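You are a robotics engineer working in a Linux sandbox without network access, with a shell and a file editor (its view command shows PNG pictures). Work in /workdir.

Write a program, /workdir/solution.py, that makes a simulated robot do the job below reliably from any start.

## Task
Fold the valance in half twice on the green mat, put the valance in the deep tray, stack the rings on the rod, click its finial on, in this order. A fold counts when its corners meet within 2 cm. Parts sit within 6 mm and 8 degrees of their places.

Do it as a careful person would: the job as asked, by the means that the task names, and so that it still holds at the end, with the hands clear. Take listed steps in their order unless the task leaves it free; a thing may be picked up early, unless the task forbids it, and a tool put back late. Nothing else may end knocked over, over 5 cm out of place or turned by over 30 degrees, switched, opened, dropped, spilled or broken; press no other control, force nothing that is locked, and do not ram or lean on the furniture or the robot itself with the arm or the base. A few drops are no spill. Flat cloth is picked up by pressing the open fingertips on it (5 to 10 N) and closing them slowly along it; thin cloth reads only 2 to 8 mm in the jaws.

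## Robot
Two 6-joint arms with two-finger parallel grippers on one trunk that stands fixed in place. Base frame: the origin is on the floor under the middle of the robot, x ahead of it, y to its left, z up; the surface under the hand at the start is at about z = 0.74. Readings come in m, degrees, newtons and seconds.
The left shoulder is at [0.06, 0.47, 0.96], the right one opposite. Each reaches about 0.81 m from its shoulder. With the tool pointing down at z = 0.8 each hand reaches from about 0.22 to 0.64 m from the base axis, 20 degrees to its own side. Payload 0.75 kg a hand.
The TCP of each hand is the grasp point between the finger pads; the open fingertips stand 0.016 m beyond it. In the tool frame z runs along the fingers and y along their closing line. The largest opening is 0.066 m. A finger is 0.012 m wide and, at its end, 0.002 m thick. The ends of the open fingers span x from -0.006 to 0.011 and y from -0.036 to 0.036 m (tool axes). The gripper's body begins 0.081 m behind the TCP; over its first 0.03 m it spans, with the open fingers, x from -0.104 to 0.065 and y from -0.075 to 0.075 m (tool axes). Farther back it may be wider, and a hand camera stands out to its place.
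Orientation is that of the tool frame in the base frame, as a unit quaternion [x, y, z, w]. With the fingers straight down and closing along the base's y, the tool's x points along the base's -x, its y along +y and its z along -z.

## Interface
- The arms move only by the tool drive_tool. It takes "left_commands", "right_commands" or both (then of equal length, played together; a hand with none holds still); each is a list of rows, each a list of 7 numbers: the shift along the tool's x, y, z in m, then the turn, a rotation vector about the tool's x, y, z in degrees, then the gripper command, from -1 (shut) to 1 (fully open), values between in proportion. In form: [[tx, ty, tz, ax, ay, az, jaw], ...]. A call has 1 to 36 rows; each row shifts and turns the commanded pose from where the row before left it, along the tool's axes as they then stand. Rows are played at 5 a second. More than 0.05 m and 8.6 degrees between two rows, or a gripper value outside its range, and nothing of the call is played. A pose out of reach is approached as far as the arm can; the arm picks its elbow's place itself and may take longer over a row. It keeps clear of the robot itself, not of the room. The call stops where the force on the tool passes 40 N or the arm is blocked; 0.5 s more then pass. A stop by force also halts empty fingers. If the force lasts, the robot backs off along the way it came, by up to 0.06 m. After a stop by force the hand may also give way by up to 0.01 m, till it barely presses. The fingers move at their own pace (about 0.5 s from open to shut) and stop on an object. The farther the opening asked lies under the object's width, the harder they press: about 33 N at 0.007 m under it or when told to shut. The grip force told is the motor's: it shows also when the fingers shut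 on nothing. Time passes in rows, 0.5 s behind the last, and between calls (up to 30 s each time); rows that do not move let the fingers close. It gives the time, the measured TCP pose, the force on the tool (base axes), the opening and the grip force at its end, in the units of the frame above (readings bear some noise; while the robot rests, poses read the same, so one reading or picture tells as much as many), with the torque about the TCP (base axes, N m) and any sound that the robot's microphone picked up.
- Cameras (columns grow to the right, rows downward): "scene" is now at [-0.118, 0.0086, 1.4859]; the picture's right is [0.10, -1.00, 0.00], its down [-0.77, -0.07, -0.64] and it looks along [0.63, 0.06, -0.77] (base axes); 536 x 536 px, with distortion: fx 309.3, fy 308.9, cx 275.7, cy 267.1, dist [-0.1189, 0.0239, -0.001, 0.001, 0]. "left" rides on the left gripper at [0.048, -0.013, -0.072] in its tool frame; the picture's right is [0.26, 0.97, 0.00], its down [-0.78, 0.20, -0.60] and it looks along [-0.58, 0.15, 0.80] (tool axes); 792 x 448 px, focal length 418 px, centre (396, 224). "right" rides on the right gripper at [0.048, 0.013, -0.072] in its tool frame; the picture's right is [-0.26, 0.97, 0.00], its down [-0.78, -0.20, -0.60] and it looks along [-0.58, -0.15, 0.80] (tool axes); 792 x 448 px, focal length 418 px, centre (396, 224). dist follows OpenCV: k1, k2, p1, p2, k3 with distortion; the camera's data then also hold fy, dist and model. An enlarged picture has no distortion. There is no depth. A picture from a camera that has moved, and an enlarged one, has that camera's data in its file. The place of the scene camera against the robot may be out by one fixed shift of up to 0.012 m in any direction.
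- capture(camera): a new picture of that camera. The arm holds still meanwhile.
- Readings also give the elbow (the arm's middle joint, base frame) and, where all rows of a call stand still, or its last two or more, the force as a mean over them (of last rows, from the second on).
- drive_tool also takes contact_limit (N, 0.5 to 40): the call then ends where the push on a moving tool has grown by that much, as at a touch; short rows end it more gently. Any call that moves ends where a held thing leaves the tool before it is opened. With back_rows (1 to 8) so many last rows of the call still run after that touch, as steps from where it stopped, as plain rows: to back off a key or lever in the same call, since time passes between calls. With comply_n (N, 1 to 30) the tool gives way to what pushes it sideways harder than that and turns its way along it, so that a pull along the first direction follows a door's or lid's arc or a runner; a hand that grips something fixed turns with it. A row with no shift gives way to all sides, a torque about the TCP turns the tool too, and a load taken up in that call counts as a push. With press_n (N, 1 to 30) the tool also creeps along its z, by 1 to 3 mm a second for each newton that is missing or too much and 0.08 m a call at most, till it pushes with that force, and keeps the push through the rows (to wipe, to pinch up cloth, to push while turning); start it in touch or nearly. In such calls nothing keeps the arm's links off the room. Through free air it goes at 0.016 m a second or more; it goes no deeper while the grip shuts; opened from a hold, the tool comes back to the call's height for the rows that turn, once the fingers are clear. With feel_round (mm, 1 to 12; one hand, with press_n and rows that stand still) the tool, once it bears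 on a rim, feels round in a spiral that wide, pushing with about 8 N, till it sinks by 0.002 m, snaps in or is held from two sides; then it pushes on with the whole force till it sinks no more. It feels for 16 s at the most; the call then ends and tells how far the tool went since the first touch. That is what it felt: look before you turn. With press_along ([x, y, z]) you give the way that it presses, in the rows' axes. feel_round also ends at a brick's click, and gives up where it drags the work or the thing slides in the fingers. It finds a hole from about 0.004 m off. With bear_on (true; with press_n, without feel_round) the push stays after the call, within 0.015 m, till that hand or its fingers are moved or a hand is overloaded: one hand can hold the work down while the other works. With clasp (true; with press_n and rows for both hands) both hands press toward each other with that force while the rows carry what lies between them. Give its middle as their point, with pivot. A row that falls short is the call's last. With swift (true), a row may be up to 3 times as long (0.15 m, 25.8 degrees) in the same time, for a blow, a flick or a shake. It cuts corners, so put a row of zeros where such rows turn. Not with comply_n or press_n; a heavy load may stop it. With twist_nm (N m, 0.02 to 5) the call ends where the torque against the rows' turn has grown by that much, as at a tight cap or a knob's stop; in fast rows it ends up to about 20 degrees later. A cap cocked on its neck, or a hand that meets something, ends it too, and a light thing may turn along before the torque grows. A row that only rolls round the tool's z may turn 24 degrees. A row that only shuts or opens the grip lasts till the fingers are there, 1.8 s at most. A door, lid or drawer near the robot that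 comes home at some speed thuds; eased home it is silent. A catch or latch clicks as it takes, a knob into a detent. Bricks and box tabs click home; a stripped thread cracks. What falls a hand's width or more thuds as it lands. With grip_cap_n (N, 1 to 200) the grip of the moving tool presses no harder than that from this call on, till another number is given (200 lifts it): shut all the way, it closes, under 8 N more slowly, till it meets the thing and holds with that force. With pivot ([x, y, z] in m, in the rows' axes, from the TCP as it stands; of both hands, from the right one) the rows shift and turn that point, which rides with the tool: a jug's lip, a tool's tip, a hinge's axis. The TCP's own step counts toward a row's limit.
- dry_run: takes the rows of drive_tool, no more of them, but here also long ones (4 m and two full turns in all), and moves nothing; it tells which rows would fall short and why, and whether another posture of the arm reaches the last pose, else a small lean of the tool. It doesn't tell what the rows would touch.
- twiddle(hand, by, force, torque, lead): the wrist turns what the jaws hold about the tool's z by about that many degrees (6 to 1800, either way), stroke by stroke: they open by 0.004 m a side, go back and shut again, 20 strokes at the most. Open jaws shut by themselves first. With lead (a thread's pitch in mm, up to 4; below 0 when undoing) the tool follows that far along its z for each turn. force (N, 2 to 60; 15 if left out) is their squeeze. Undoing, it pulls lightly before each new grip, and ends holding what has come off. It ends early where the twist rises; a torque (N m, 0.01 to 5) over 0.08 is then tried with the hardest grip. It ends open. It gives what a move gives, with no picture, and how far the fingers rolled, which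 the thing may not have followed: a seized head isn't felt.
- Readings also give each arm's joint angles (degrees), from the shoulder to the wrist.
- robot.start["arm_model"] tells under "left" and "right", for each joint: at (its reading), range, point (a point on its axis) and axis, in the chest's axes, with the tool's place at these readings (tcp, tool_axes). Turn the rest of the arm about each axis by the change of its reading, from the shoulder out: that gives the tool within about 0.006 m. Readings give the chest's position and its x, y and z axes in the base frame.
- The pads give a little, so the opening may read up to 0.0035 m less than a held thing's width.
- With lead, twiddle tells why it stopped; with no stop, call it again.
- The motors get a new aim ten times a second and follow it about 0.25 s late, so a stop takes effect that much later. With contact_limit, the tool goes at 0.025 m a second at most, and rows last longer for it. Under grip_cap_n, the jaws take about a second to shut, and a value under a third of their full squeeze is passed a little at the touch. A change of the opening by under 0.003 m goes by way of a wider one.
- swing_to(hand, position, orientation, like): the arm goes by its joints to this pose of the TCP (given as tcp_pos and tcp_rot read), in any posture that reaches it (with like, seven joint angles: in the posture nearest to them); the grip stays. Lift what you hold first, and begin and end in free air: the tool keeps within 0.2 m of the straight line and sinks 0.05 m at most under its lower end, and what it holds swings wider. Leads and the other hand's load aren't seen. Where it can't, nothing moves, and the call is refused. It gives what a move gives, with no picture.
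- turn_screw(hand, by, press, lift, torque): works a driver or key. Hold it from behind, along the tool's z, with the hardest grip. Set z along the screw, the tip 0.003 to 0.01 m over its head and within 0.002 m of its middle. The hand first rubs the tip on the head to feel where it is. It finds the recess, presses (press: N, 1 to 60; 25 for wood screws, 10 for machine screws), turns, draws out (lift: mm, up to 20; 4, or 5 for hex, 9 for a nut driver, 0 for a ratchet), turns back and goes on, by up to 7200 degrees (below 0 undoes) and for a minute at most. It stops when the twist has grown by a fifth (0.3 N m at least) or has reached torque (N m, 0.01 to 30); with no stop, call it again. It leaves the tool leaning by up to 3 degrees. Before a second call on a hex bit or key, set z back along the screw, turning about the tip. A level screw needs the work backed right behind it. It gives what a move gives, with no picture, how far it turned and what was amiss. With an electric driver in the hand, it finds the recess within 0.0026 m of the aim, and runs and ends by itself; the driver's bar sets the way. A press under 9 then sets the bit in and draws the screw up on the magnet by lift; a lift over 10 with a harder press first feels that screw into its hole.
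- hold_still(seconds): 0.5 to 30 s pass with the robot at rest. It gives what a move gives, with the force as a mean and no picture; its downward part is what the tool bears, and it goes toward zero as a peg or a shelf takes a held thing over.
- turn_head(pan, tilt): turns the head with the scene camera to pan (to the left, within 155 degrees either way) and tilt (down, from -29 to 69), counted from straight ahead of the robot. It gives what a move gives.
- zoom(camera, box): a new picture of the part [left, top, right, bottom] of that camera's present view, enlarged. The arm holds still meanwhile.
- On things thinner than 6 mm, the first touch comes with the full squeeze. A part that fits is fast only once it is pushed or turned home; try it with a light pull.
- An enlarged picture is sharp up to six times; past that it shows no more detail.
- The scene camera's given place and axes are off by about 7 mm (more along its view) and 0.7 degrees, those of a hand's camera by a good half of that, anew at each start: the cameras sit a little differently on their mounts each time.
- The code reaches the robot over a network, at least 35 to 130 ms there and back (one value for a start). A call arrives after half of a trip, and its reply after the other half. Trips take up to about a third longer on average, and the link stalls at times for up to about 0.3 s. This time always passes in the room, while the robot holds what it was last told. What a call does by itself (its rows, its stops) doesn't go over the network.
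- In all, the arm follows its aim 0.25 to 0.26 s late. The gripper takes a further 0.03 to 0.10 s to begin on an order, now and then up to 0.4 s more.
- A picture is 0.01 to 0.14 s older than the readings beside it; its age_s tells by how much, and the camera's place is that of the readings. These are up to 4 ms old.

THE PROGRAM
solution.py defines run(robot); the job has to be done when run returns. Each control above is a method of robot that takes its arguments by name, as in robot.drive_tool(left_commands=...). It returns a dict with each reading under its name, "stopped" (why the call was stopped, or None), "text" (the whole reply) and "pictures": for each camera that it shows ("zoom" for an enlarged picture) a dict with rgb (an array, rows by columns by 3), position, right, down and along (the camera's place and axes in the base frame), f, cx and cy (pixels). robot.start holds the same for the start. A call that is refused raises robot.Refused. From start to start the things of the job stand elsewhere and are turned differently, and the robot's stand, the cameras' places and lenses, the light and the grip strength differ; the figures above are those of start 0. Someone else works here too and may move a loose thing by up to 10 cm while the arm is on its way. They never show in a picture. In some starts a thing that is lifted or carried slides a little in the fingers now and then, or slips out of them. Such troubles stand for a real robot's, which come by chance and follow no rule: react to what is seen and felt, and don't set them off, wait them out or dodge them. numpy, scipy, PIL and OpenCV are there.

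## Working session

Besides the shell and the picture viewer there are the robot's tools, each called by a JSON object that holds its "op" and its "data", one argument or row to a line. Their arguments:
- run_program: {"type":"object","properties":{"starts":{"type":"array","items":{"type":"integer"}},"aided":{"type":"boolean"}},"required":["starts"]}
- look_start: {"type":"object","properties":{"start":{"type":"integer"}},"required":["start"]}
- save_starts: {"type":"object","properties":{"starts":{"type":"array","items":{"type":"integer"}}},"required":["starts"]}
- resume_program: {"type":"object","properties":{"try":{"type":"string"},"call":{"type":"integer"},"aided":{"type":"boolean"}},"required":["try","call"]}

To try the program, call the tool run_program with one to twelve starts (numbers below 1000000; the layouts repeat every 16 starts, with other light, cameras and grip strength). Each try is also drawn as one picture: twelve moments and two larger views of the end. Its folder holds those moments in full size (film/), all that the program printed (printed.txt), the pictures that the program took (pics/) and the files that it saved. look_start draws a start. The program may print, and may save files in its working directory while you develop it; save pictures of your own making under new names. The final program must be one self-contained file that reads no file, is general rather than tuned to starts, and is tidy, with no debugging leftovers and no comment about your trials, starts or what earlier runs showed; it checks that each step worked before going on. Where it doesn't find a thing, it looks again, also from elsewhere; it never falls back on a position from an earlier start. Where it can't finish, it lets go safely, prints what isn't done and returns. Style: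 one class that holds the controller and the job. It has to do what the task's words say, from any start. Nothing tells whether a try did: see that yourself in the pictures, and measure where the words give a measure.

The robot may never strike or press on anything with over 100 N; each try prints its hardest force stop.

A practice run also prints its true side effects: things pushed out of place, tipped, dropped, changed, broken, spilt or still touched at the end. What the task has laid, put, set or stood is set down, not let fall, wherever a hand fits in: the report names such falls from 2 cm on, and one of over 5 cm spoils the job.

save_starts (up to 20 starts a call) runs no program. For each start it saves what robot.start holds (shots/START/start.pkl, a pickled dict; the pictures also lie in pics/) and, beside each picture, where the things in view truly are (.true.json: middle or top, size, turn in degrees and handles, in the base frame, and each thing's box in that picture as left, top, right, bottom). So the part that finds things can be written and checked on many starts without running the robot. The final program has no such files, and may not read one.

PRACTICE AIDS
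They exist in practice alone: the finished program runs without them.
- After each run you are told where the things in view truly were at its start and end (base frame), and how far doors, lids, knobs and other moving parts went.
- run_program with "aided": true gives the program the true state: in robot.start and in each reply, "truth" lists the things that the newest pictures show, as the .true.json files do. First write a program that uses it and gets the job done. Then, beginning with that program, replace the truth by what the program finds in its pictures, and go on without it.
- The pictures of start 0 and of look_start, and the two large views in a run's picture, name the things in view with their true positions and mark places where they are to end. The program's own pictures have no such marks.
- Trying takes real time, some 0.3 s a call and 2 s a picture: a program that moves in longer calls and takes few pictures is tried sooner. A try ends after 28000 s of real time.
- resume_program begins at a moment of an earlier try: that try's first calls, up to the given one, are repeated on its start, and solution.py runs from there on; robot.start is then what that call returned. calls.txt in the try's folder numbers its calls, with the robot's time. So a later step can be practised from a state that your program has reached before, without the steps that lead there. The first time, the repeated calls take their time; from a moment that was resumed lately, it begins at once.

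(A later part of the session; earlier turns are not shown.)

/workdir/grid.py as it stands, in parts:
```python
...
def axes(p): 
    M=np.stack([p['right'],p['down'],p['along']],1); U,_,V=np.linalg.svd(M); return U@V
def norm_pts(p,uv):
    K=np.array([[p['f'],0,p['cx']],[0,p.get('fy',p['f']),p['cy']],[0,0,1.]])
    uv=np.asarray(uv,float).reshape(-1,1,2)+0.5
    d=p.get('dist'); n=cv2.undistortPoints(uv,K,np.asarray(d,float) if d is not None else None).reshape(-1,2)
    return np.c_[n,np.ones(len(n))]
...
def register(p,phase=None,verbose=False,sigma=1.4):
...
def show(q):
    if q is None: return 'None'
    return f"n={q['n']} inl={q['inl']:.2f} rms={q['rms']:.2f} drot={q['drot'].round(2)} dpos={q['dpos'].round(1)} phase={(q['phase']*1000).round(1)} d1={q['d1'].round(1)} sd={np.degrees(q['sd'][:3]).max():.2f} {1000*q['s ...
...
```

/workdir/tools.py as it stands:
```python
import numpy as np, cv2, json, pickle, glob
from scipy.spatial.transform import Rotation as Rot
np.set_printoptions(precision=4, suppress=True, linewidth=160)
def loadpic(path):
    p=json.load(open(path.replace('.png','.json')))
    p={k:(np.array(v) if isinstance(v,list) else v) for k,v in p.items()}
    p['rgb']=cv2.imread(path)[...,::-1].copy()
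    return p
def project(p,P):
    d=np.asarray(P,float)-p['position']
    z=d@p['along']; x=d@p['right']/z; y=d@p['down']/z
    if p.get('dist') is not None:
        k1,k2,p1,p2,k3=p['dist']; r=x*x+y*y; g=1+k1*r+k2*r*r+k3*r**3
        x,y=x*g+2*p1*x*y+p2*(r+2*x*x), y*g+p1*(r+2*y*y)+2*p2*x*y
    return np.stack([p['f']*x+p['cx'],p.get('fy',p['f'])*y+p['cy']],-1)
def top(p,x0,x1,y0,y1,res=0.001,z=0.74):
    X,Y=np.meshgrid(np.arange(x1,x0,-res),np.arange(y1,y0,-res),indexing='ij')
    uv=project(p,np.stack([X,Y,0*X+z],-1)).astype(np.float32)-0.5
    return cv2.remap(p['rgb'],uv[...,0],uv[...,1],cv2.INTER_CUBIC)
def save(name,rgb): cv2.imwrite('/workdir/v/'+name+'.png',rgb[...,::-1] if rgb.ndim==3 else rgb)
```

```bash
cd /workdir; ls runs; tail -75 runs/*_start9/printed.txt | cut -c1-260
```

```text
002_start0
003_start0
003_start9
t=42.1 real=2.3 right cmd [ 0.45 -0.3   0.9 ] err [ 0.3  4.5 -5.7] [0.5729 0.5729 0.4584] F [2.8, 0.5, -0.6] gap 0.0659 None []
t=42.9 real=1.3 left cmd [0.452 0.35  0.9  ] err [ 0.3 -1.4 -3.7] [ 0.5729  0.2292 -0.6875] F [0.8, -1.4, -0.1] gap 0.0659 None []
t=43.7 real=0.7 left cmd [0.454 0.35  0.9  ] err [-2.1 -0.6 -3.4] [ 0.5729  0.4584 -0.5729] F [-0.8, 0.1, -1.1] gap 0.0659 None []
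t=44.5 real=0.8 left cmd [0.456 0.35  0.9  ] err [-2.2 -0.3 -1.2] [ 0.2292  0.3438 -0.2292] F [-1.8, -0.4, -1.3] gap 0.0659 None []
t=45.3 real=0.6 left cmd [0.458 0.35  0.9  ] err [-1.6 -1.   1. ] [ 0.1146  0.     -0.2292] F [-2.1, -0.1, -0.8] gap 0.0659 None []
t=46.1 real=0.7 left cmd [0.46 0.35 0.9 ] err [-1.6 -0.7  0.7] [ 0.1146  0.     -0.2292] F [-1.8, 1.3, -0.6] gap 0.0659 None []
t=46.9 real=0.9 left cmd [0.462 0.35  0.9  ] err [-1.7 -1.2  1.1] [ 0.1146  0.     -0.2292] F [-2.9, 0.5, -0.8] gap 0.0659 None []
t=47.7 real=0.9 left cmd [0.46 0.35 0.9 ] err [ 0.4 -1.2  1.1] [ 0.1146  0.     -0.2292] F [0.3, 0.5, 0.1] gap 0.0659 None []
t=48.5 real=1.3 left cmd [0.458 0.35  0.9  ] err [ 2.1 -1.2  0.2] [ 0.1146  0.     -0.2292] F [2.6, -0.6, 0.3] gap 0.0659 None []
t=49.2 real=1.0 left cmd [0.456 0.35  0.9  ] err [ 2.9 -0.7 -1.1] [ 0.2292  0.2292 -0.2292] F [1.6, 0.3, -0.3] gap 0.0659 None []
t=50.0 real=1.0 left cmd [0.454 0.35  0.9  ] err [ 1.9  0.2 -4.2] [ 0.3438  0.573  -0.2292] F [2.5, -0.6, 0.2] gap 0.0659 None []
t=50.8 real=1.0 left cmd [0.452 0.35  0.9  ] err [ 3.   0.6 -4.4] [ 0.3438  0.4584 -0.2292] F [2.6, 0.0, -0.5] gap 0.0659 None []
t=51.6 real=0.7 left cmd [0.45 0.35 0.9 ] err [ 2.8  1.3 -3.8] [ 0.2292  0.3438 -0.2292] F [2.2, -0.5, -0.4] gap 0.0659 None []
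t=52.4 real=0.6 left cmd [0.448 0.35  0.9  ] err [ 2.4  1.9 -4.3] [ 0.2292  0.4584 -0.2292] F [2.0, 0.0, 0.0] gap 0.0659 None []
t=53.2 real=0.7 left cmd [0.446 0.35  0.9  ] err [ 2.4  1.9 -3.9] [ 0.2292  0.4584 -0.3438] F [2.3, 0.5, -0.3] gap 0.0659 None []
t=54.0 real=1.3 left cmd [0.446 0.352 0.9  ] err [ 0.8  0.2 -3.2] [ 0.2292  0.3438 -0.3438] F [2.3, -0.7, -0.1] gap 0.0659 None []
t=54.8 real=0.9 left cmd [0.446 0.354 0.9  ] err [ 0.8 -1.7 -3.4] [ 0.2292  0.3438 -0.2292] F [2.2, -0.3, -0.4] gap 0.0659 None []
t=55.6 real=0.9 left cmd [0.446 0.356 0.9  ] err [ 1.2 -2.1 -2.7] [ 0.2292  0.3438 -0.2292] F [1.9, -1.1, -1.6] gap 0.0659 None []
t=56.4 real=0.7 left cmd [0.446 0.358 0.9  ] err [ 1.9 -0.9 -2.8] [ 0.2292  0.3438 -0.2292] F [0.8, -0.6, -0.5] gap 0.0659 None []
t=57.1 real=0.8 left cmd [0.446 0.36  0.9  ] err [ 1.8 -2.6 -2.9] [ 0.2292  0.3438 -0.2292] F [2.9, -1.2, -0.5] gap 0.0659 None []
t=57.9 real=0.8 left cmd [0.446 0.362 0.9  ] err [ 1.6 -2.8 -3.5] [ 0.2292  0.4584 -0.2292] F [2.0, -0.4, -0.1] gap 0.0659 None []
t=58.7 real=0.8 left cmd [0.446 0.36  0.9  ] err [ 1.6 -0.4 -3.7] [ 0.2292  0.3438 -0.2292] F [1.9, -0.2, 0.0] gap 0.0659 None []
t=59.5 real=1.4 left cmd [0.446 0.358 0.9  ] err [ 1.4  1.7 -3.6] [ 0.2292  0.4584 -0.2292] F [1.3, -0.1, -1.2] gap 0.0659 None []
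t=60.3 real=0.8 left cmd [0.446 0.356 0.9  ] err [ 1.1  2.  -3.4] [ 0.2292  0.4584 -0.3438] F [0.1, 0.8, -0.8] gap 0.0659 None []
t=61.1 real=0.8 left cmd [0.446 0.354 0.9  ] err [ 0.3  2.2 -3.2] [ 0.3438  0.5729 -0.3438] F [0.8, 0.2, 0.1] gap 0.0659 None []
t=61.9 real=1.0 left cmd [0.446 0.352 0.9  ] err [-0.4  1.7 -3.3] [ 0.3438  0.4584 -0.3438] F [-0.5, 0.0, -1.2] gap 0.0659 None []
t=62.6 real=1.0 left cmd [0.446 0.35  0.9  ] err [-0.7  2.4 -3.1] [ 0.2292  0.4584 -0.2292] F [-0.8, 1.0, -0.1] gap 0.0659 None []
t=63.4 real=1.0 left cmd [0.446 0.348 0.9  ] err [-1.4  2.  -3. ] [ 0.2292  0.4584 -0.2292] F [-0.6, 1.5, -0.9] gap 0.0659 None []
t=64.2 real=1.0 left cmd [0.446 0.346 0.9  ] err [-0.8  2.7 -2. ] [ 0.2292  0.3438 -0.2292] F [-2.5, 0.5, -0.8] gap 0.0659 None []
t=66.2 real=2.2 left cmd [0.42 0.42 0.86] err [ 11.4 -27.4  13.4] [ 0.073  20.4841 -0.357 ] F [1.5, -0.9, 0.1] gap 0.0659 None []
t: 66.2
left_tcp_pos: [0.4314, 0.3926, 0.8734]
left_tcp_rot: [0.003, 0.941, -0.001, 0.338]
left_contact_force: [1.5, -0.9, 0.1]
left_ft_torque: [0.03, 0.0, 0.0]
left_finger_gap: 0.0659
left_grasp_force: 0.2
left_joint angles: [17.4, 1.1, 0.0, 139.4, -82.9, 10.9, 96.2]
left_elbow: [0.122, 0.45, 1.2589]
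left hand out of reach, approached as far as the arm can: row 6 (row 6: the arm can't take that pose from this posture; short by 0.008 m and 6.0 degrees)
right_tcp_pos: [0.4492, -0.2969, 0.8957]
right_tcp_rot: [-0.003, 1.0, 0.004, -0.005]
right_contact_force: [1.2, 0.4, -0.8]
right_ft_torque: [0.02, -0.01, 0.04]
right_finger_gap: 0.0659
right_grasp_force: 0.0
right_joint angles: [23.6, 19.4, 0.0, 95.9, 0.8, 65.2, 23.0]
right_elbow: [0.2029, -0.4079, 1.223]
left joints allow a turn about the tool's z of: [270.0, -80.0]
chest position: [-0.0, 0.0, 0.9601]
chest axes: [[1.0, 0.0, 0.0], [0.0, 1.0, 0.0], [0.0, 0.0, 1.0]]
head pan, tilt: [0.1, 52.7]
t=67.9 real=2.0 right cmd [0.8 0.  0.9] err [-220.9 -188.8    3.9] [ 0.9167 -0.2292  0.1146] F [-0.2, 0.0, 0.7] gap 0.0659 None []
t: 67.9
left_tcp_pos: [0.4313, 0.3928, 0.8733]
left_tcp_rot: [0.004, 0.941, -0.001, 0.338]
left_contact_force: [1.6, -0.7, -0.3]
left_ft_torque: [0.05, -0.03, 0.01]
left_finger_gap: 0.0659
left_grasp_force: 0.1
left_joint angles: [17.4, 1.1, 0.0, 139.4, -83.2, 10.8, 96.2]
left_elbow: [0.1221, 0.4511, 1.2589]
right_tcp_pos: [0.5791, -0.1888, 0.9039]
right_tcp_rot: [-0.001, 1.0, 0.008, 0.002]
right_contact_force: [-0.2, 0.0, 0.7]
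right_ft_torque: [-0.02, 0.0, 0.02]
right_finger_gap: 0.0659
right_grasp_force: 0.0
right_joint angles: [28.2, 63.4, 0.0, 14.5, 0.7, 101.5, 28.2]
right_elbow: [0.32, -0.3311, 1.0409]
right hand out of reach, approached as far as the arm can: row 5 (row 5: the arm is stretched; short by 0.023 m and 0.0 degrees)
right joints allow a turn about the tool's z of: [140.0, -200.0]
chest position: [-0.0, 0.0, 0.9601]
chest axes: [[1.0, 0.0, 0.0], [0.0, 1.0, 0.0], [0.0, 0.0, 1.0]]
head pan, tilt: [0.1, 52.7]
```

```bash
cd /workdir; cat > fitarm.py <<'EOF'
from grid import *
from scipy.optimize import least_squares
import sys
def fk(m,q,chest=np.array([0,0,0.96])):
    R=np.eye(3); t=np.zeros(3); J=[]
    for i in range(7):
        a=np.array(m['axis'][i]); 
        if not a.any(): continue
        a=a/np.linalg.norm(a); p=np.array(m['point'][i])+chest
        J.append((R@a,R@p+t))
        Ri=Rot.from_rotvec(a*np.radians(q[i]-m['at'][i])).as_matrix()
        t=R@(p-Ri@p)+t; R=R@Ri
    T=np.array(m['tool_axes']).T
    return R@(np.array(m['tcp'])+chest)+t,R@T,J
for run in sys.argv[1:]:
    data=pickle.load(open(run+'/data.pkl','rb')); st=pickle.load(open(run+'/start.pkl','rb'))
    for hand in ('left','right'):
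        m=st['arm_model'][hand]; obs=[]
        for h,r,p,cp,cq in data:
            if h!=hand: continue
            q=register(p,phase=[0.002,0.027])
            if q is None or q['inl']<0.9: print('fail',show(q)); continue
            P=np.array(r[h+'_tcp_pos']); R=Rot.from_quat(r[h+'_tcp_rot']).as_matrix(); ja=r[h+'_joint angles']
            Pf,Rf,J=fk(m,ja)
            obs.append((P,R,J,p,q,ja,cp))
            #print(np.round(ja),(Pf-P)*1000,show(q))
        def res(x,mode):
            out=[]
            for P,R,J,p,q,ja,cp in obs:
                dq=x[:6].copy()
                c=np.array(p['position'])+R@x[6:9]; Rc=Rot.from_rotvec(R@x[9:12]).as_matrix()@axes(p)
                if mode>0:
                    for k,i in enumerate((1,2,4)):
                        a,o=J[i]; 
                        tau=np.cross(J[4][1]-o,[0,0,-1])@a if i<4 else np.cross(P-o,[0,0,-1])@a
                        dq[i]+=x[15+k]*tau
                for i in range(5,-1,-1):
                    a,o=J[i]; Ri=Rot.from_rotvec(a*dq[i]).as_matrix(); c=Ri@(c-o)+o; Rc=Ri@Rc
                out.append(np.r_[(c+x[12:15]-q['position'])*1000,np.degrees(Rot.from_matrix(Rc@axes(q).T).as_rotvec())*4])
            return np.r_[np.ravel(out),x[:6]/0.05,x[6:9]/0.004,x[9:12]/0.01,x[12:15]/0.003,x[15:]/0.05]
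        for mode in (0,1):
            s=least_squares(res,np.zeros(18),args=(mode,))
            e=s.fun[:6*len(obs)].reshape(-1,6)/[1,1,1,4,4,4]
            print(run,hand,mode,'dq',np.degrees(s.x[:6]).round(2),'cam',(s.x[6:9]*1000).round(1),np.degrees(s.x[9:12]).round(2),'base',(s.x[12:15]*1000).round(1),'flex',np.degrees(s.x[15:]).round(1),'rms',np.sqrt((e**2).mean(0)).round(2))
        if run==sys.argv[1]:
            for o,ee in zip(obs,e): print(np.round(o[5]),ee.round(1),o[4]['drot'].round(1),o[4]['dpos'].round(1))
EOF
python3 fitarm.py runs/003_start0 runs/003_start9
```

```text
fail n=2536 inl=0.80 rms=0.46 drot=[-3.28  1.77  0.22] dpos=[ 4.1 -1.5  2.9] phase=[ 2. 27.] d1=[-0.9  1.   0.8] sd=0.05 0.2
runs/003_start0 left 0 dq [-1.44 -0.24  0.06  4.62  0.08 -2.6 ] cam [-1.  -0.4 -2.6] [0.16 0.41 0.11] base [ 0.3  2.9 -0.4] flex [0. 0. 0.] rms [0.19 0.18 0.6  0.04 0.05 0.04]
runs/003_start0 left 1 dq [-1.45 -0.36  0.08  4.62  0.12 -2.6 ] cam [-1.  -0.5 -2.5] [0.15 0.42 0.11] base [ 0.3  2.8 -0.6] flex [ 0.2 -0.1 -0. ] rms [0.2  0.17 0.6  0.04 0.05 0.04]
[  9.   9.   0. 112.   0.  50. -36.] [ 0.1  0.1  0.8 -0.  -0.1  0. ] [-3.3  0.8  1.1] [-0.3  2.4  1.8]
[ 21.  27.   0.  82.  -0.  65. -25.] [ 0.2  0.1  0.5 -0.   0.1 -0. ] [-3.7  1.6  0.2] [0.7 4.3 3. ]
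[28. 29.  0. 76. -0. 64. 34.] [ 0.3 -0.   0.   0.  -0.1  0. ] [-3.8  2.1 -0.1] [1.9 6.  6.9]
[36. 25.  0. 80. -0. 69. 16.] [-0.   0.1 -0.7  0.   0.  -0. ] [-3.5  2.7 -0. ] [2.  4.4 6.7]
[12. 20.  0. 87.  0. 74.  9.] [-0.  -0.1  0.7 -0.1 -0.1  0. ] [-4.5  1.2  0.1] [1.4 4.  4.9]
[ 13.  20.   0.  93.   0.  59. -41.] [-0.1  0.1  1.  -0.   0.   0. ] [-3.6  1.   0.6] [0.2 3.6 1.5]
[44. 17.  0. 91. -0. 66. 41.] [ 0.1 -0.2 -0.8  0.1  0.   0. ] [-3.3  3.1  0.1] [2.  4.2 7.8]
[ 34.  -0.   0. 110.  -0.  69.  11.] [-0.2 -0.3 -0.4  0.   0.   0. ] [-3.7  2.6  0.3] [0.3 1.7 5.6]
[30. 34.  0. 62. -0. 87. 26.] [-0.   0.2 -0.1 -0.  -0.  -0.1] [-4.3  2.6 -0.8] [2.3 5.6 6.9]
[ 31.  40.   0.  57.  -0.  87. -17.] [ 0.1 -0.1 -0.3 -0.   0.1 -0.1] [-4.   2.6 -0.7] [2.4 5.5 4.3]
[25. 24.  0. 77. -0. 75. 20.] [-0.2 -0.3  0.2  0.  -0.  -0. ] [-4.2  2.1 -0.4] [1.7 5.1 6.1]
[43. 18.  0. 98. -1. 59. 29.] [-0.3  0.1 -1.   0.1 -0.   0. ] [-3.1  3.   0.7] [2.5 3.2 7.3]
[ 26.   2.   0. 107.   0.  65.  19.] [ 0.1 -0.3  0.2 -0.  -0.   0. ] [-3.9  2.   0.1] [0.4 2.6 5.6]
[ 35.   3.   0. 117.  -0.  62.   6.] [-0.3 -0.  -0.5  0.   0.   0.1] [-3.5  2.6  1. ] [0.6 0.8 5.2]
[ 22.  32.   0.  77.  -0.  49. -38.] [ 0.3  0.2  0.5  0.   0.  -0. ] [-2.9  1.4  0.5] [0.5 6.3 2.5]
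runs/003_start0 right 0 dq [ 0.8   0.15 -0.   -2.71 -0.7  -1.26] cam [-1.7  1.1  2.6] [ 0.57  0.18 -0.08] base [-2.5  0.2 -0.5] flex [0. 0. 0.] rms [0.23 0.28 0.37 0.11 0.05 0.06]
runs/003_start0 right 1 dq [ 0.79  0.13 -0.03 -2.69 -0.69 -1.27] cam [-1.7  1.1  2.4] [ 0.58  0.19 -0.08] base [-2.4  0.2 -0.7] flex [ 0.   0.2 -0.9] rms [0.23 0.27 0.37 0.11 0.04 0.06]
[ 14.   7.   0. 109.   2.  61.  11.] [-0.4  0.6 -0.8 -0.2  0.   0. ] [-2.6 -1.   3.3] [ 0.7 -1.7 -4.5]
[37. 26.  0. 80.  1. 76. 16.] [ 0.3  0.1  0.4  0.  -0.  -0. ] [-2.4 -2.   2.9] [-0.5  0.8 -6.3]
[ 21.  31.   0.  74.   1.  77. -57.] [-0.3  0.3 -0.4 -0.   0.  -0. ] [-2.4 -1.9  2.9] [ 0.2  2.1 -3. ]
[31. 34.  0. 69.  1. 51. 25.] [-0.1 -0.1  0.2  0.1  0.1 -0.1] [-3.1 -2.1  2.5] [-0.1  2.8 -5. ]
[ 25.  19.   0.  87.   1.  77. -41.] [ 0.1 -0.1 -0.2 -0.1  0.  -0. ] [-2.4 -2.   2.9] [ 0.3  1.6 -3.7]
[ 18. -17.   0. 129.   2.  60. -21.] [ 0.  -0.2 -0.2 -0.1  0.1  0. ] [-2.8 -1.7  3. ] [ 1.8 -1.1 -3.4]
[ 39.  10.   0. 102.   1.  62. -38.] [-0.1 -0.3  0.5  0.2 -0.   0. ] [-2.3 -2.6  3. ] [ 0.8  2.5 -3.8]
[ 30. -16.   0. 126.   1.  62. -42.] [ 0.3 -0.5  0.2  0.1  0.   0. ] [-2.5 -2.4  3. ] [ 1.7  0.7 -3.1]
[ 20.  -7.   0. 131.   2.  54.  -7.] [-0.2 -0.2 -0.1  0.  -0.   0.1] [-2.6 -1.4  3.5] [ 1.3 -1.3 -4.4]
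[ 38.  22.   0.  82.   1.  74. -20.] [ 0.2  0.   0.3  0.1 -0.  -0. ] [-2.3 -2.4  2.8] [ 0.   2.  -4.8]
[ 27.   7.   0. 115.   1.  48.   6.] [-0.1 -0.   0.   0.   0.1  0.1] [-2.6 -1.8  3.4] [ 0.8  0.1 -4.7]
[ 38.   2.   0. 116.   1.  56.   1.] [0.3 0.1 0.4 0.1 0.  0.1] [-2.3 -2.2  3.3] [ 0.7  0.2 -5.1]
[39. 24.  0. 88.  1. 69. 14.] [ 0.2  0.5  0.5  0.1 -0.   0. ] [-2.3 -2.1  3.1] [-0.3  0.4 -6.2]
[ 18.  24.   0.  75.   1.  76. -21.] [ 0.1 -0.1 -0.5 -0.1  0.1 -0.1] [-2.9 -1.7  2.6] [ 0.6  1.6 -3.8]
[27. 32.  0. 66.  1. 76. 14.] [ 0.2 -0.2 -0.3 -0.1  0.  -0.1] [-2.8 -1.8  2.5] [ 0.   1.7 -5.3]
[ 30.  37.   0.  63.   1.  78. -37.] [-0.2  0.2  0.2  0.  -0.1 -0.1] [-2.5 -2.2  2.6] [-0.   2.7 -4.1]
runs/003_start9 left 0 dq [-0.04  0.04 -0.15  0.56 -2.02 -6.  ] cam [ 1.1 -2.6  8.6] [-0.11 -0.09  0.28] base [-6.8  0.3 -2.6] flex [0. 0. 0.] rms [0.29 0.27 0.21 0.03 0.03 0.01]
runs/003_start9 left 1 dq [-0.04  0.1  -0.26  0.55 -2.05 -5.99] cam [ 1.1 -2.6  8.4] [-0.1  -0.1   0.28] base [-6.8  0.3 -2.5] flex [-0.1  0.5 -0.8] rms [0.29 0.27 0.22 0.03 0.02 0.01]
fail n=1946 inl=0.64 rms=0.51 drot=[ 4.61 -0.98 -1.33] dpos=[  7.6  -4.2 -25.7] phase=[ 2. 27.] d1=[1.8 2.  0.3] sd=0.05 0.3
runs/003_start9 right 0 dq [-0.11 -0.2   0.14  0.17 -1.33  1.24] cam [ 6.6  3.5 -5.9] [0.62 0.05 0.02] base [-3.7 -1.9  1.7] flex [0. 0. 0.] rms [0.17 0.15 0.27 0.05 0.03 0.03]
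runs/003_start9 right 1 dq [-0.1  -0.41  0.19  0.16 -1.24  1.25] cam [ 6.5  3.5 -5.5] [0.6  0.06 0.03] base [-3.6 -1.8  1.5] flex [ 0.3 -0.2  0.5] rms [0.18 0.15 0.26 0.05 0.04 0.02]
```

```bash
cd /workdir; python3 -c "
from tools import *
rows=[]
for run in ('003_start0','003_start9'):
    data=pickle.load(open(f'runs/{run}/data.pkl','rb'))
    for i in (0,1):
        a=[]
        for j in (0,2):
            p=data[i+j][2]['rgb'][40:260,200:600]
            a.append(p)
        rows.append(np.hstack(a))
im=np.vstack([np.hstack(rows[:2]),np.hstack(rows[2:])])
im=(255*(im/255.)**0.6).astype(np.uint8)
save('t',im)
"
```

```text
(no output)
```

View /workdir/v/t.png

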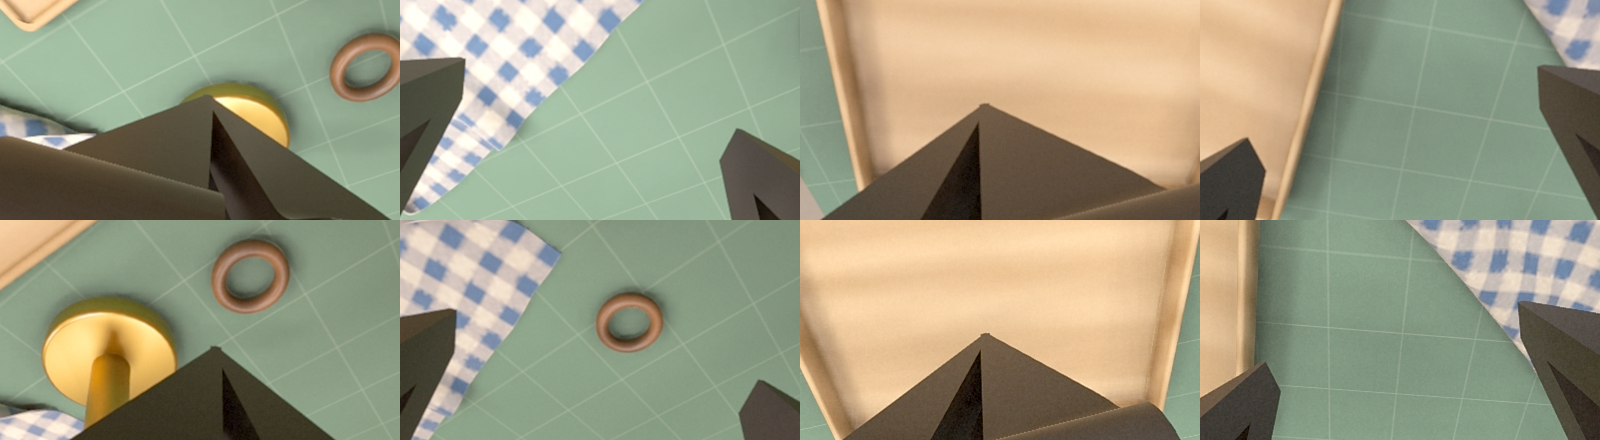

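```bash
cd /workdir; cat > tips.py <<'EOF'
from grid import *
from scipy.optimize import least_squares
def fmask(rgb):
    f=cv2.GaussianBlur(rgb.astype(np.float32),(0,0),0.7)+3
    r,g,b=f[...,0],f[...,1],f[...,2]
    bg=cv2.dilate(f[...,1],np.ones((9,9),np.uint8)); lo=cv2.erode(f[...,1],np.ones((9,9),np.uint8))
    m=(g<95)&(g<1.15*r)&(b<1.25*r)&(r<1.7*g)
    m=cv2.dilate(m.astype(np.uint8),np.ones((3,3),np.uint8))>0
    m&=(g<(bg+lo)/2)|(bg-lo<20)
    return m
def corners(m,hand):
    m=cv2.morphologyEx(m.astype(np.uint8),cv2.MORPH_OPEN,np.ones((3,3),np.uint8))
    if hand=='right': m=m[:,::-1].copy()
    out=[]
    for box,dirs in (((150,20,380,260),((1,-1),(1,0.25))),((430,90,680,300),((-0.3,-1),(-1,-0.15)))):
        sub=m[box[1]:box[3],box[0]:box[2]]
        n,lab,st,_=cv2.connectedComponentsWithStats(sub); k=1+np.argmax(st[1:,4])
        v,u=np.nonzero(lab==k); P=np.c_[u+box[0],v+box[1]]
        for d in dirs:
            s=P@np.array(d,float); out.append(P[s>s.max()-0.7].mean(0))
    out=np.array(out)
    if hand=='right': out[:,0]=m.shape[1]-1-out[:,0]
    return out
if __name__=='__main__':
  for hand in ('left','right'):
    C=[];cams=[]
    for s in range(16):
        d=pickle.load(open(f'shots/{s}/start.pkl','rb')); p=d['pictures'][hand]
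        c=corners(fmask(p['rgb']),hand); 
        R=Rot.from_quat(d[hand+'_tcp_rot']).as_matrix(); P=np.array(d[hand+'_tcp_pos'])
        cp=R.T@(p['position']-P); cR=R.T@axes(p)
        rays=norm_pts(p,c)@cR.T
        sg=1 if hand=='left' else -1
        X=np.array([[0.006,-sg*.033,.016],[-0.006,-sg*.033,.016],[0.006,sg*.033,.016],[-0.006,sg*.033,.016]])
        def res(x):
            dd=(X-cp-x[:3]/1000)@Rot.from_rotvec(np.radians(x[3:])).as_matrix()@cR
            return np.r_[(dd[:,:2]/dd[:,2:]*p['f']+[p['cx']-.5,p['cy']-.5]-c).ravel(),x[3:]/0.3]
        o=least_squares(res,np.zeros(6))
        print(hand,s,p['f'],c.round().astype(int).tolist(),(cp*1000).round(1),o.x.round(1),o.fun[:8].round(0))
        C.append(np.r_[o.x,o.fun[:8]])
    print(np.median(C,0),np.std(C,0))
EOF
python3 tips.py
```

```text
left 0 417.7 [[201, 21], [300, 173], [537, 169], [520, 200]] [ 48.4 -13.  -72.4] [-9.6  3.5  4.2  1.2 -0.  -1.1] [ 44.  52. -59. -45.   9. -12.   2.   0.]
left 1 417.7 [[267, 77], [284, 120], [579, 90], [476, 298]] [ 48.3 -12.8 -72.8] [-10.6   1.6  -1.6   3.2   2.   -3.1] [  4.  -1. -20.   7. -30.  78.  49. -89.]
left 2 417.7 [[194, 22], [265, 153], [540, 181], [521, 211]] [ 48.3 -12.6 -72.9] [-11.3   5.   11.4   2.   -0.4  -3.2] [ 32.  41. -44. -31.   9. -14.   0.   1.]
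left 3 417.7 [[280, 104], [278, 140], [534, 168], [518, 198]] [ 48.2 -12.9 -73. ] [-0.2 -2.7 -8.4  0.2 -0.2 -0.1] [ 1. -4. -0.  5.  1. -4. -2.  3.]
left 4 417.7 [[169, 20], [257, 164], [679, 113], [525, 219]] [ 48.4 -13.  -73. ] [-20.5   0.8  29.   -1.9  -1.6   2.3] [ 32.  28. -51. -37. -47.  25.  69. -21.]
left 5 417.7 [[255, 92], [253, 134], [631, 90], [517, 222]] [ 48.1 -12.9 -73.1] [-14.2  -1.4  13.2  -1.5  -0.    4. ] [ -4. -16.  -1.   3. -40.  46.  49. -35.]
left 6 417.7 [[274, 92], [277, 159], [550, 162], [531, 194]] [ 48.4 -12.7 -73. ] [-4.3 -3.9 -1.5 -0.9  0.1  1.3] [  3.   8.  -4. -11.   1.  -2.  -1.   6.]
left 7 417.7 [[165, 26], [170, 36], [612, 90], [563, 158]] [ 48.7 -12.9 -72.5] [-26.   10.9  22.9   1.3  -1.3   2.6] [  2. -37.   6.  38. -11.   3.   3.   0.]
left 8 417.7 [[247, 108], [247, 145], [658, 90], [517, 213]] [ 48.2 -13.  -72.9] [-13.8  -2.   18.7  -3.1  -1.1   6. ] [ -4. -22.   1.   5. -52.  44.  62. -26.]
left 9 417.7 [[256, 130], [254, 172], [679, 94], [539, 233]] [ 48.3 -12.8 -73. ] [-13.2  -5.3  24.3  -4.3  -0.9   7.2] [ -6. -21.   1.   2. -50.  52.  61. -33.]
left 10 417.7 [[266, 112], [269, 188], [571, 162], [520, 209]] [ 48.4 -12.6 -72.8] [-3.2 -4.8  5.3 -2.5  0.2  3.1] [  1.   8.  -3. -19. -13.   8.  17.   2.]
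left 11 417.7 [[240, 110], [239, 147], [510, 176], [494, 209]] [ 48.3 -12.7 -73.3] [ 0.8  4.7 -1.9  0.2 -0.2 -0.2] [ 1. -4. -0.  5.  1. -3. -2.  2.]
left 12 417.7 [[258, 103], [256, 141], [646, 90], [509, 202]] [ 48.2 -12.7 -72.9] [-12.7  -3.1  13.6  -3.1  -1.1   5.7] [ -4. -20.   1.   2. -52.  40.  60. -22.]
left 13 417.7 [[244, 70], [242, 117], [656, 90], [524, 182]] [ 48.8 -13.  -73. ] [-17.9  -0.8  17.2  -2.1  -1.5   4.5] [ -3. -17.   2.   4. -48.  26.  55. -11.]
left 14 417.7 [[237, 68], [236, 114], [679, 96], [527, 185]] [ 49.  -12.9 -72.9] [-19.2  -1.   21.6  -2.   -2.2   4.1] [ -3. -19.   2.   6. -56.  23.  63.  -8.]
left 15 417.7 [[249, 98], [247, 139], [532, 168], [514, 202]] [ 48.4 -13.  -73.2] [-3.9  2.   1.3  0.2 -0.3 -0.1] [ 1. -4.  0.  5.  1. -3. -2.  3.]
[-12.0023  -0.9026  12.2922  -1.1632  -0.3285   2.4465   1.0827  -3.7488  -0.2839   3.5735 -21.4175  15.8968  32.6348  -4.1085] [ 7.381   4.149  10.8671  2.0249  0.9496  3.0467 14.923  23.5454 20.3073 19.804  24.5744 26.0087 29.0271 23.4598]
right 0 417.7 [[538, 106], [539, 148], [247, 178], [265, 211]] [ 48.5  13.4 -71.7] [-4.3 -0.9  3.5 -0.1 -0.3 -0.1] [-2. -4.  0.  5. -2. -4.  3.  4.]
right 1 417.7 [[554, 92], [556, 144], [254, 167], [272, 200]] [ 47.8  12.1 -71.6] [-5.8 -2.4  4.4  0.3 -0.2 -0.5] [-0. -1. -1.  0. -2. -4.  3.  5.]
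right 2 417.7 [[537, 37], [523, 121], [228, 154], [248, 189]] [ 47.3  12.6 -71.5] [-13.4   1.1   3.9  -0.7   0.    2.1] [ -8.  15.  12. -11.  -5.  -8.   2.   2.]
right 3 417.7 [[532, 89], [525, 113], [226, 168], [246, 203]] [ 49.3  13.3 -71.2] [-10.3   0.4   4.2  -1.3  -0.8   1. ] [ -7. -12.   5.  18.  -1.  -6.   4.   2.]
right 4 417.7 [[526, 118], [527, 160], [240, 188], [258, 219]] [ 48.3  11.7 -71.6] [-1.9  3.8  3.6 -0.1 -0.3 -0.1] [-2. -3.  1.  4. -2. -4.  3.  4.]
right 5 417.7 [[535, 113], [536, 152], [112, 103], [266, 214]] [ 47.7  12.1 -71.6] [-12.8   5.6  20.3   3.5  -1.7  -5.5] [  4. -21.  -0.   4.  57.  38. -67. -20.]
right 6 417.7 [[533, 82], [537, 102], [268, 155], [285, 189]] [ 48.4  12.4 -70.7] [-5.2 -2.5 -9.1 -1.2 -0.5  2. ] [ -1. -11.  -0.  17.  -1.  -5.   3.  -1.]
right 7 417.7 [[535, 69], [526, 121], [229, 166], [249, 201]] [ 49.3  12.9 -71.1] [-11.8   0.6   4.1  -1.2  -0.4   1.8] [-7.  1.  8.  4. -3. -7.  3.  1.]
right 8 417.7 [[544, 104], [545, 143], [171, 90], [279, 208]] [ 48.9  13.1 -71.3] [-13.1   0.   11.    2.7  -0.3  -5.9] [  4. -19.  -1.   3.  39.  42. -46. -26.]
right 9 417.7 [[518, 122], [519, 154], [263, 182], [279, 210]] [ 48.5  13.9 -71.1] [ 3.1  0.8 -8.1 -0.2 -0.3 -0. ] [-2. -5.  1.  6. -1. -4.  2.  4.]
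right 10 417.7 [[540, 123], [542, 167], [284, 183], [299, 213]] [ 47.8  11.8 -70.8] [ 5.9 -1.8 -7.7  0.3 -0.1 -0.5] [-0. -0. -0. -1. -1. -2.  2.  4.]
right 11 417.7 [[508, 124], [511, 159], [247, 189], [263, 218]] [ 47.3  13.7 -71. ] [ 2.8  4.  -4.1 -0.3 -0.3  0.2] [-2. -4.  1.  5. -2. -4.  3.  3.]
right 12 417.7 [[571, 109], [570, 149], [274, 184], [291, 217]] [ 48.   13.  -71.5] [-1.9 -6.6  4.9 -0.4 -0.4  0.5] [-1. -4.  0.  6. -1. -5.  3.  3.]
right 13 417.7 [[528, 110], [518, 143], [269, 175], [285, 203]] [ 48.8  13.7 -71. ] [  1.9  -1.2 -10.1  -0.5  -0.4   0.1] [-8. -4.  7.  7. -1. -5.  2.  3.]
right 14 417.7 [[506, 120], [510, 151], [136, 90], [295, 286]] [ 48.3  13.8 -71.3] [-10.4   5.4  10.    0.7   0.8  -1.7] [  5. -18.   5.   7.  58.  79. -74. -71.]
right 15 417.7 [[524, 122], [524, 153], [238, 191], [257, 223]] [ 47.8  12.1 -71.3] [-1.2  3.5  3.2 -0.6 -0.5  0.4] [-3. -7.  2. 10. -1. -5.  3.  2.]
[-4.7575  0.5363  3.7215 -0.243  -0.3252  0.0513 -1.7414 -4.3259  0.6887  5.0863 -1.3253 -4.3597  2.9129  2.7112] [ 6.2425  3.1566  7.9688  1.2706  0.4849  2.2102  3.9372  8.6363  3.7124  6.4321 21.0646 24.0438 26.0426 19.1717]
```

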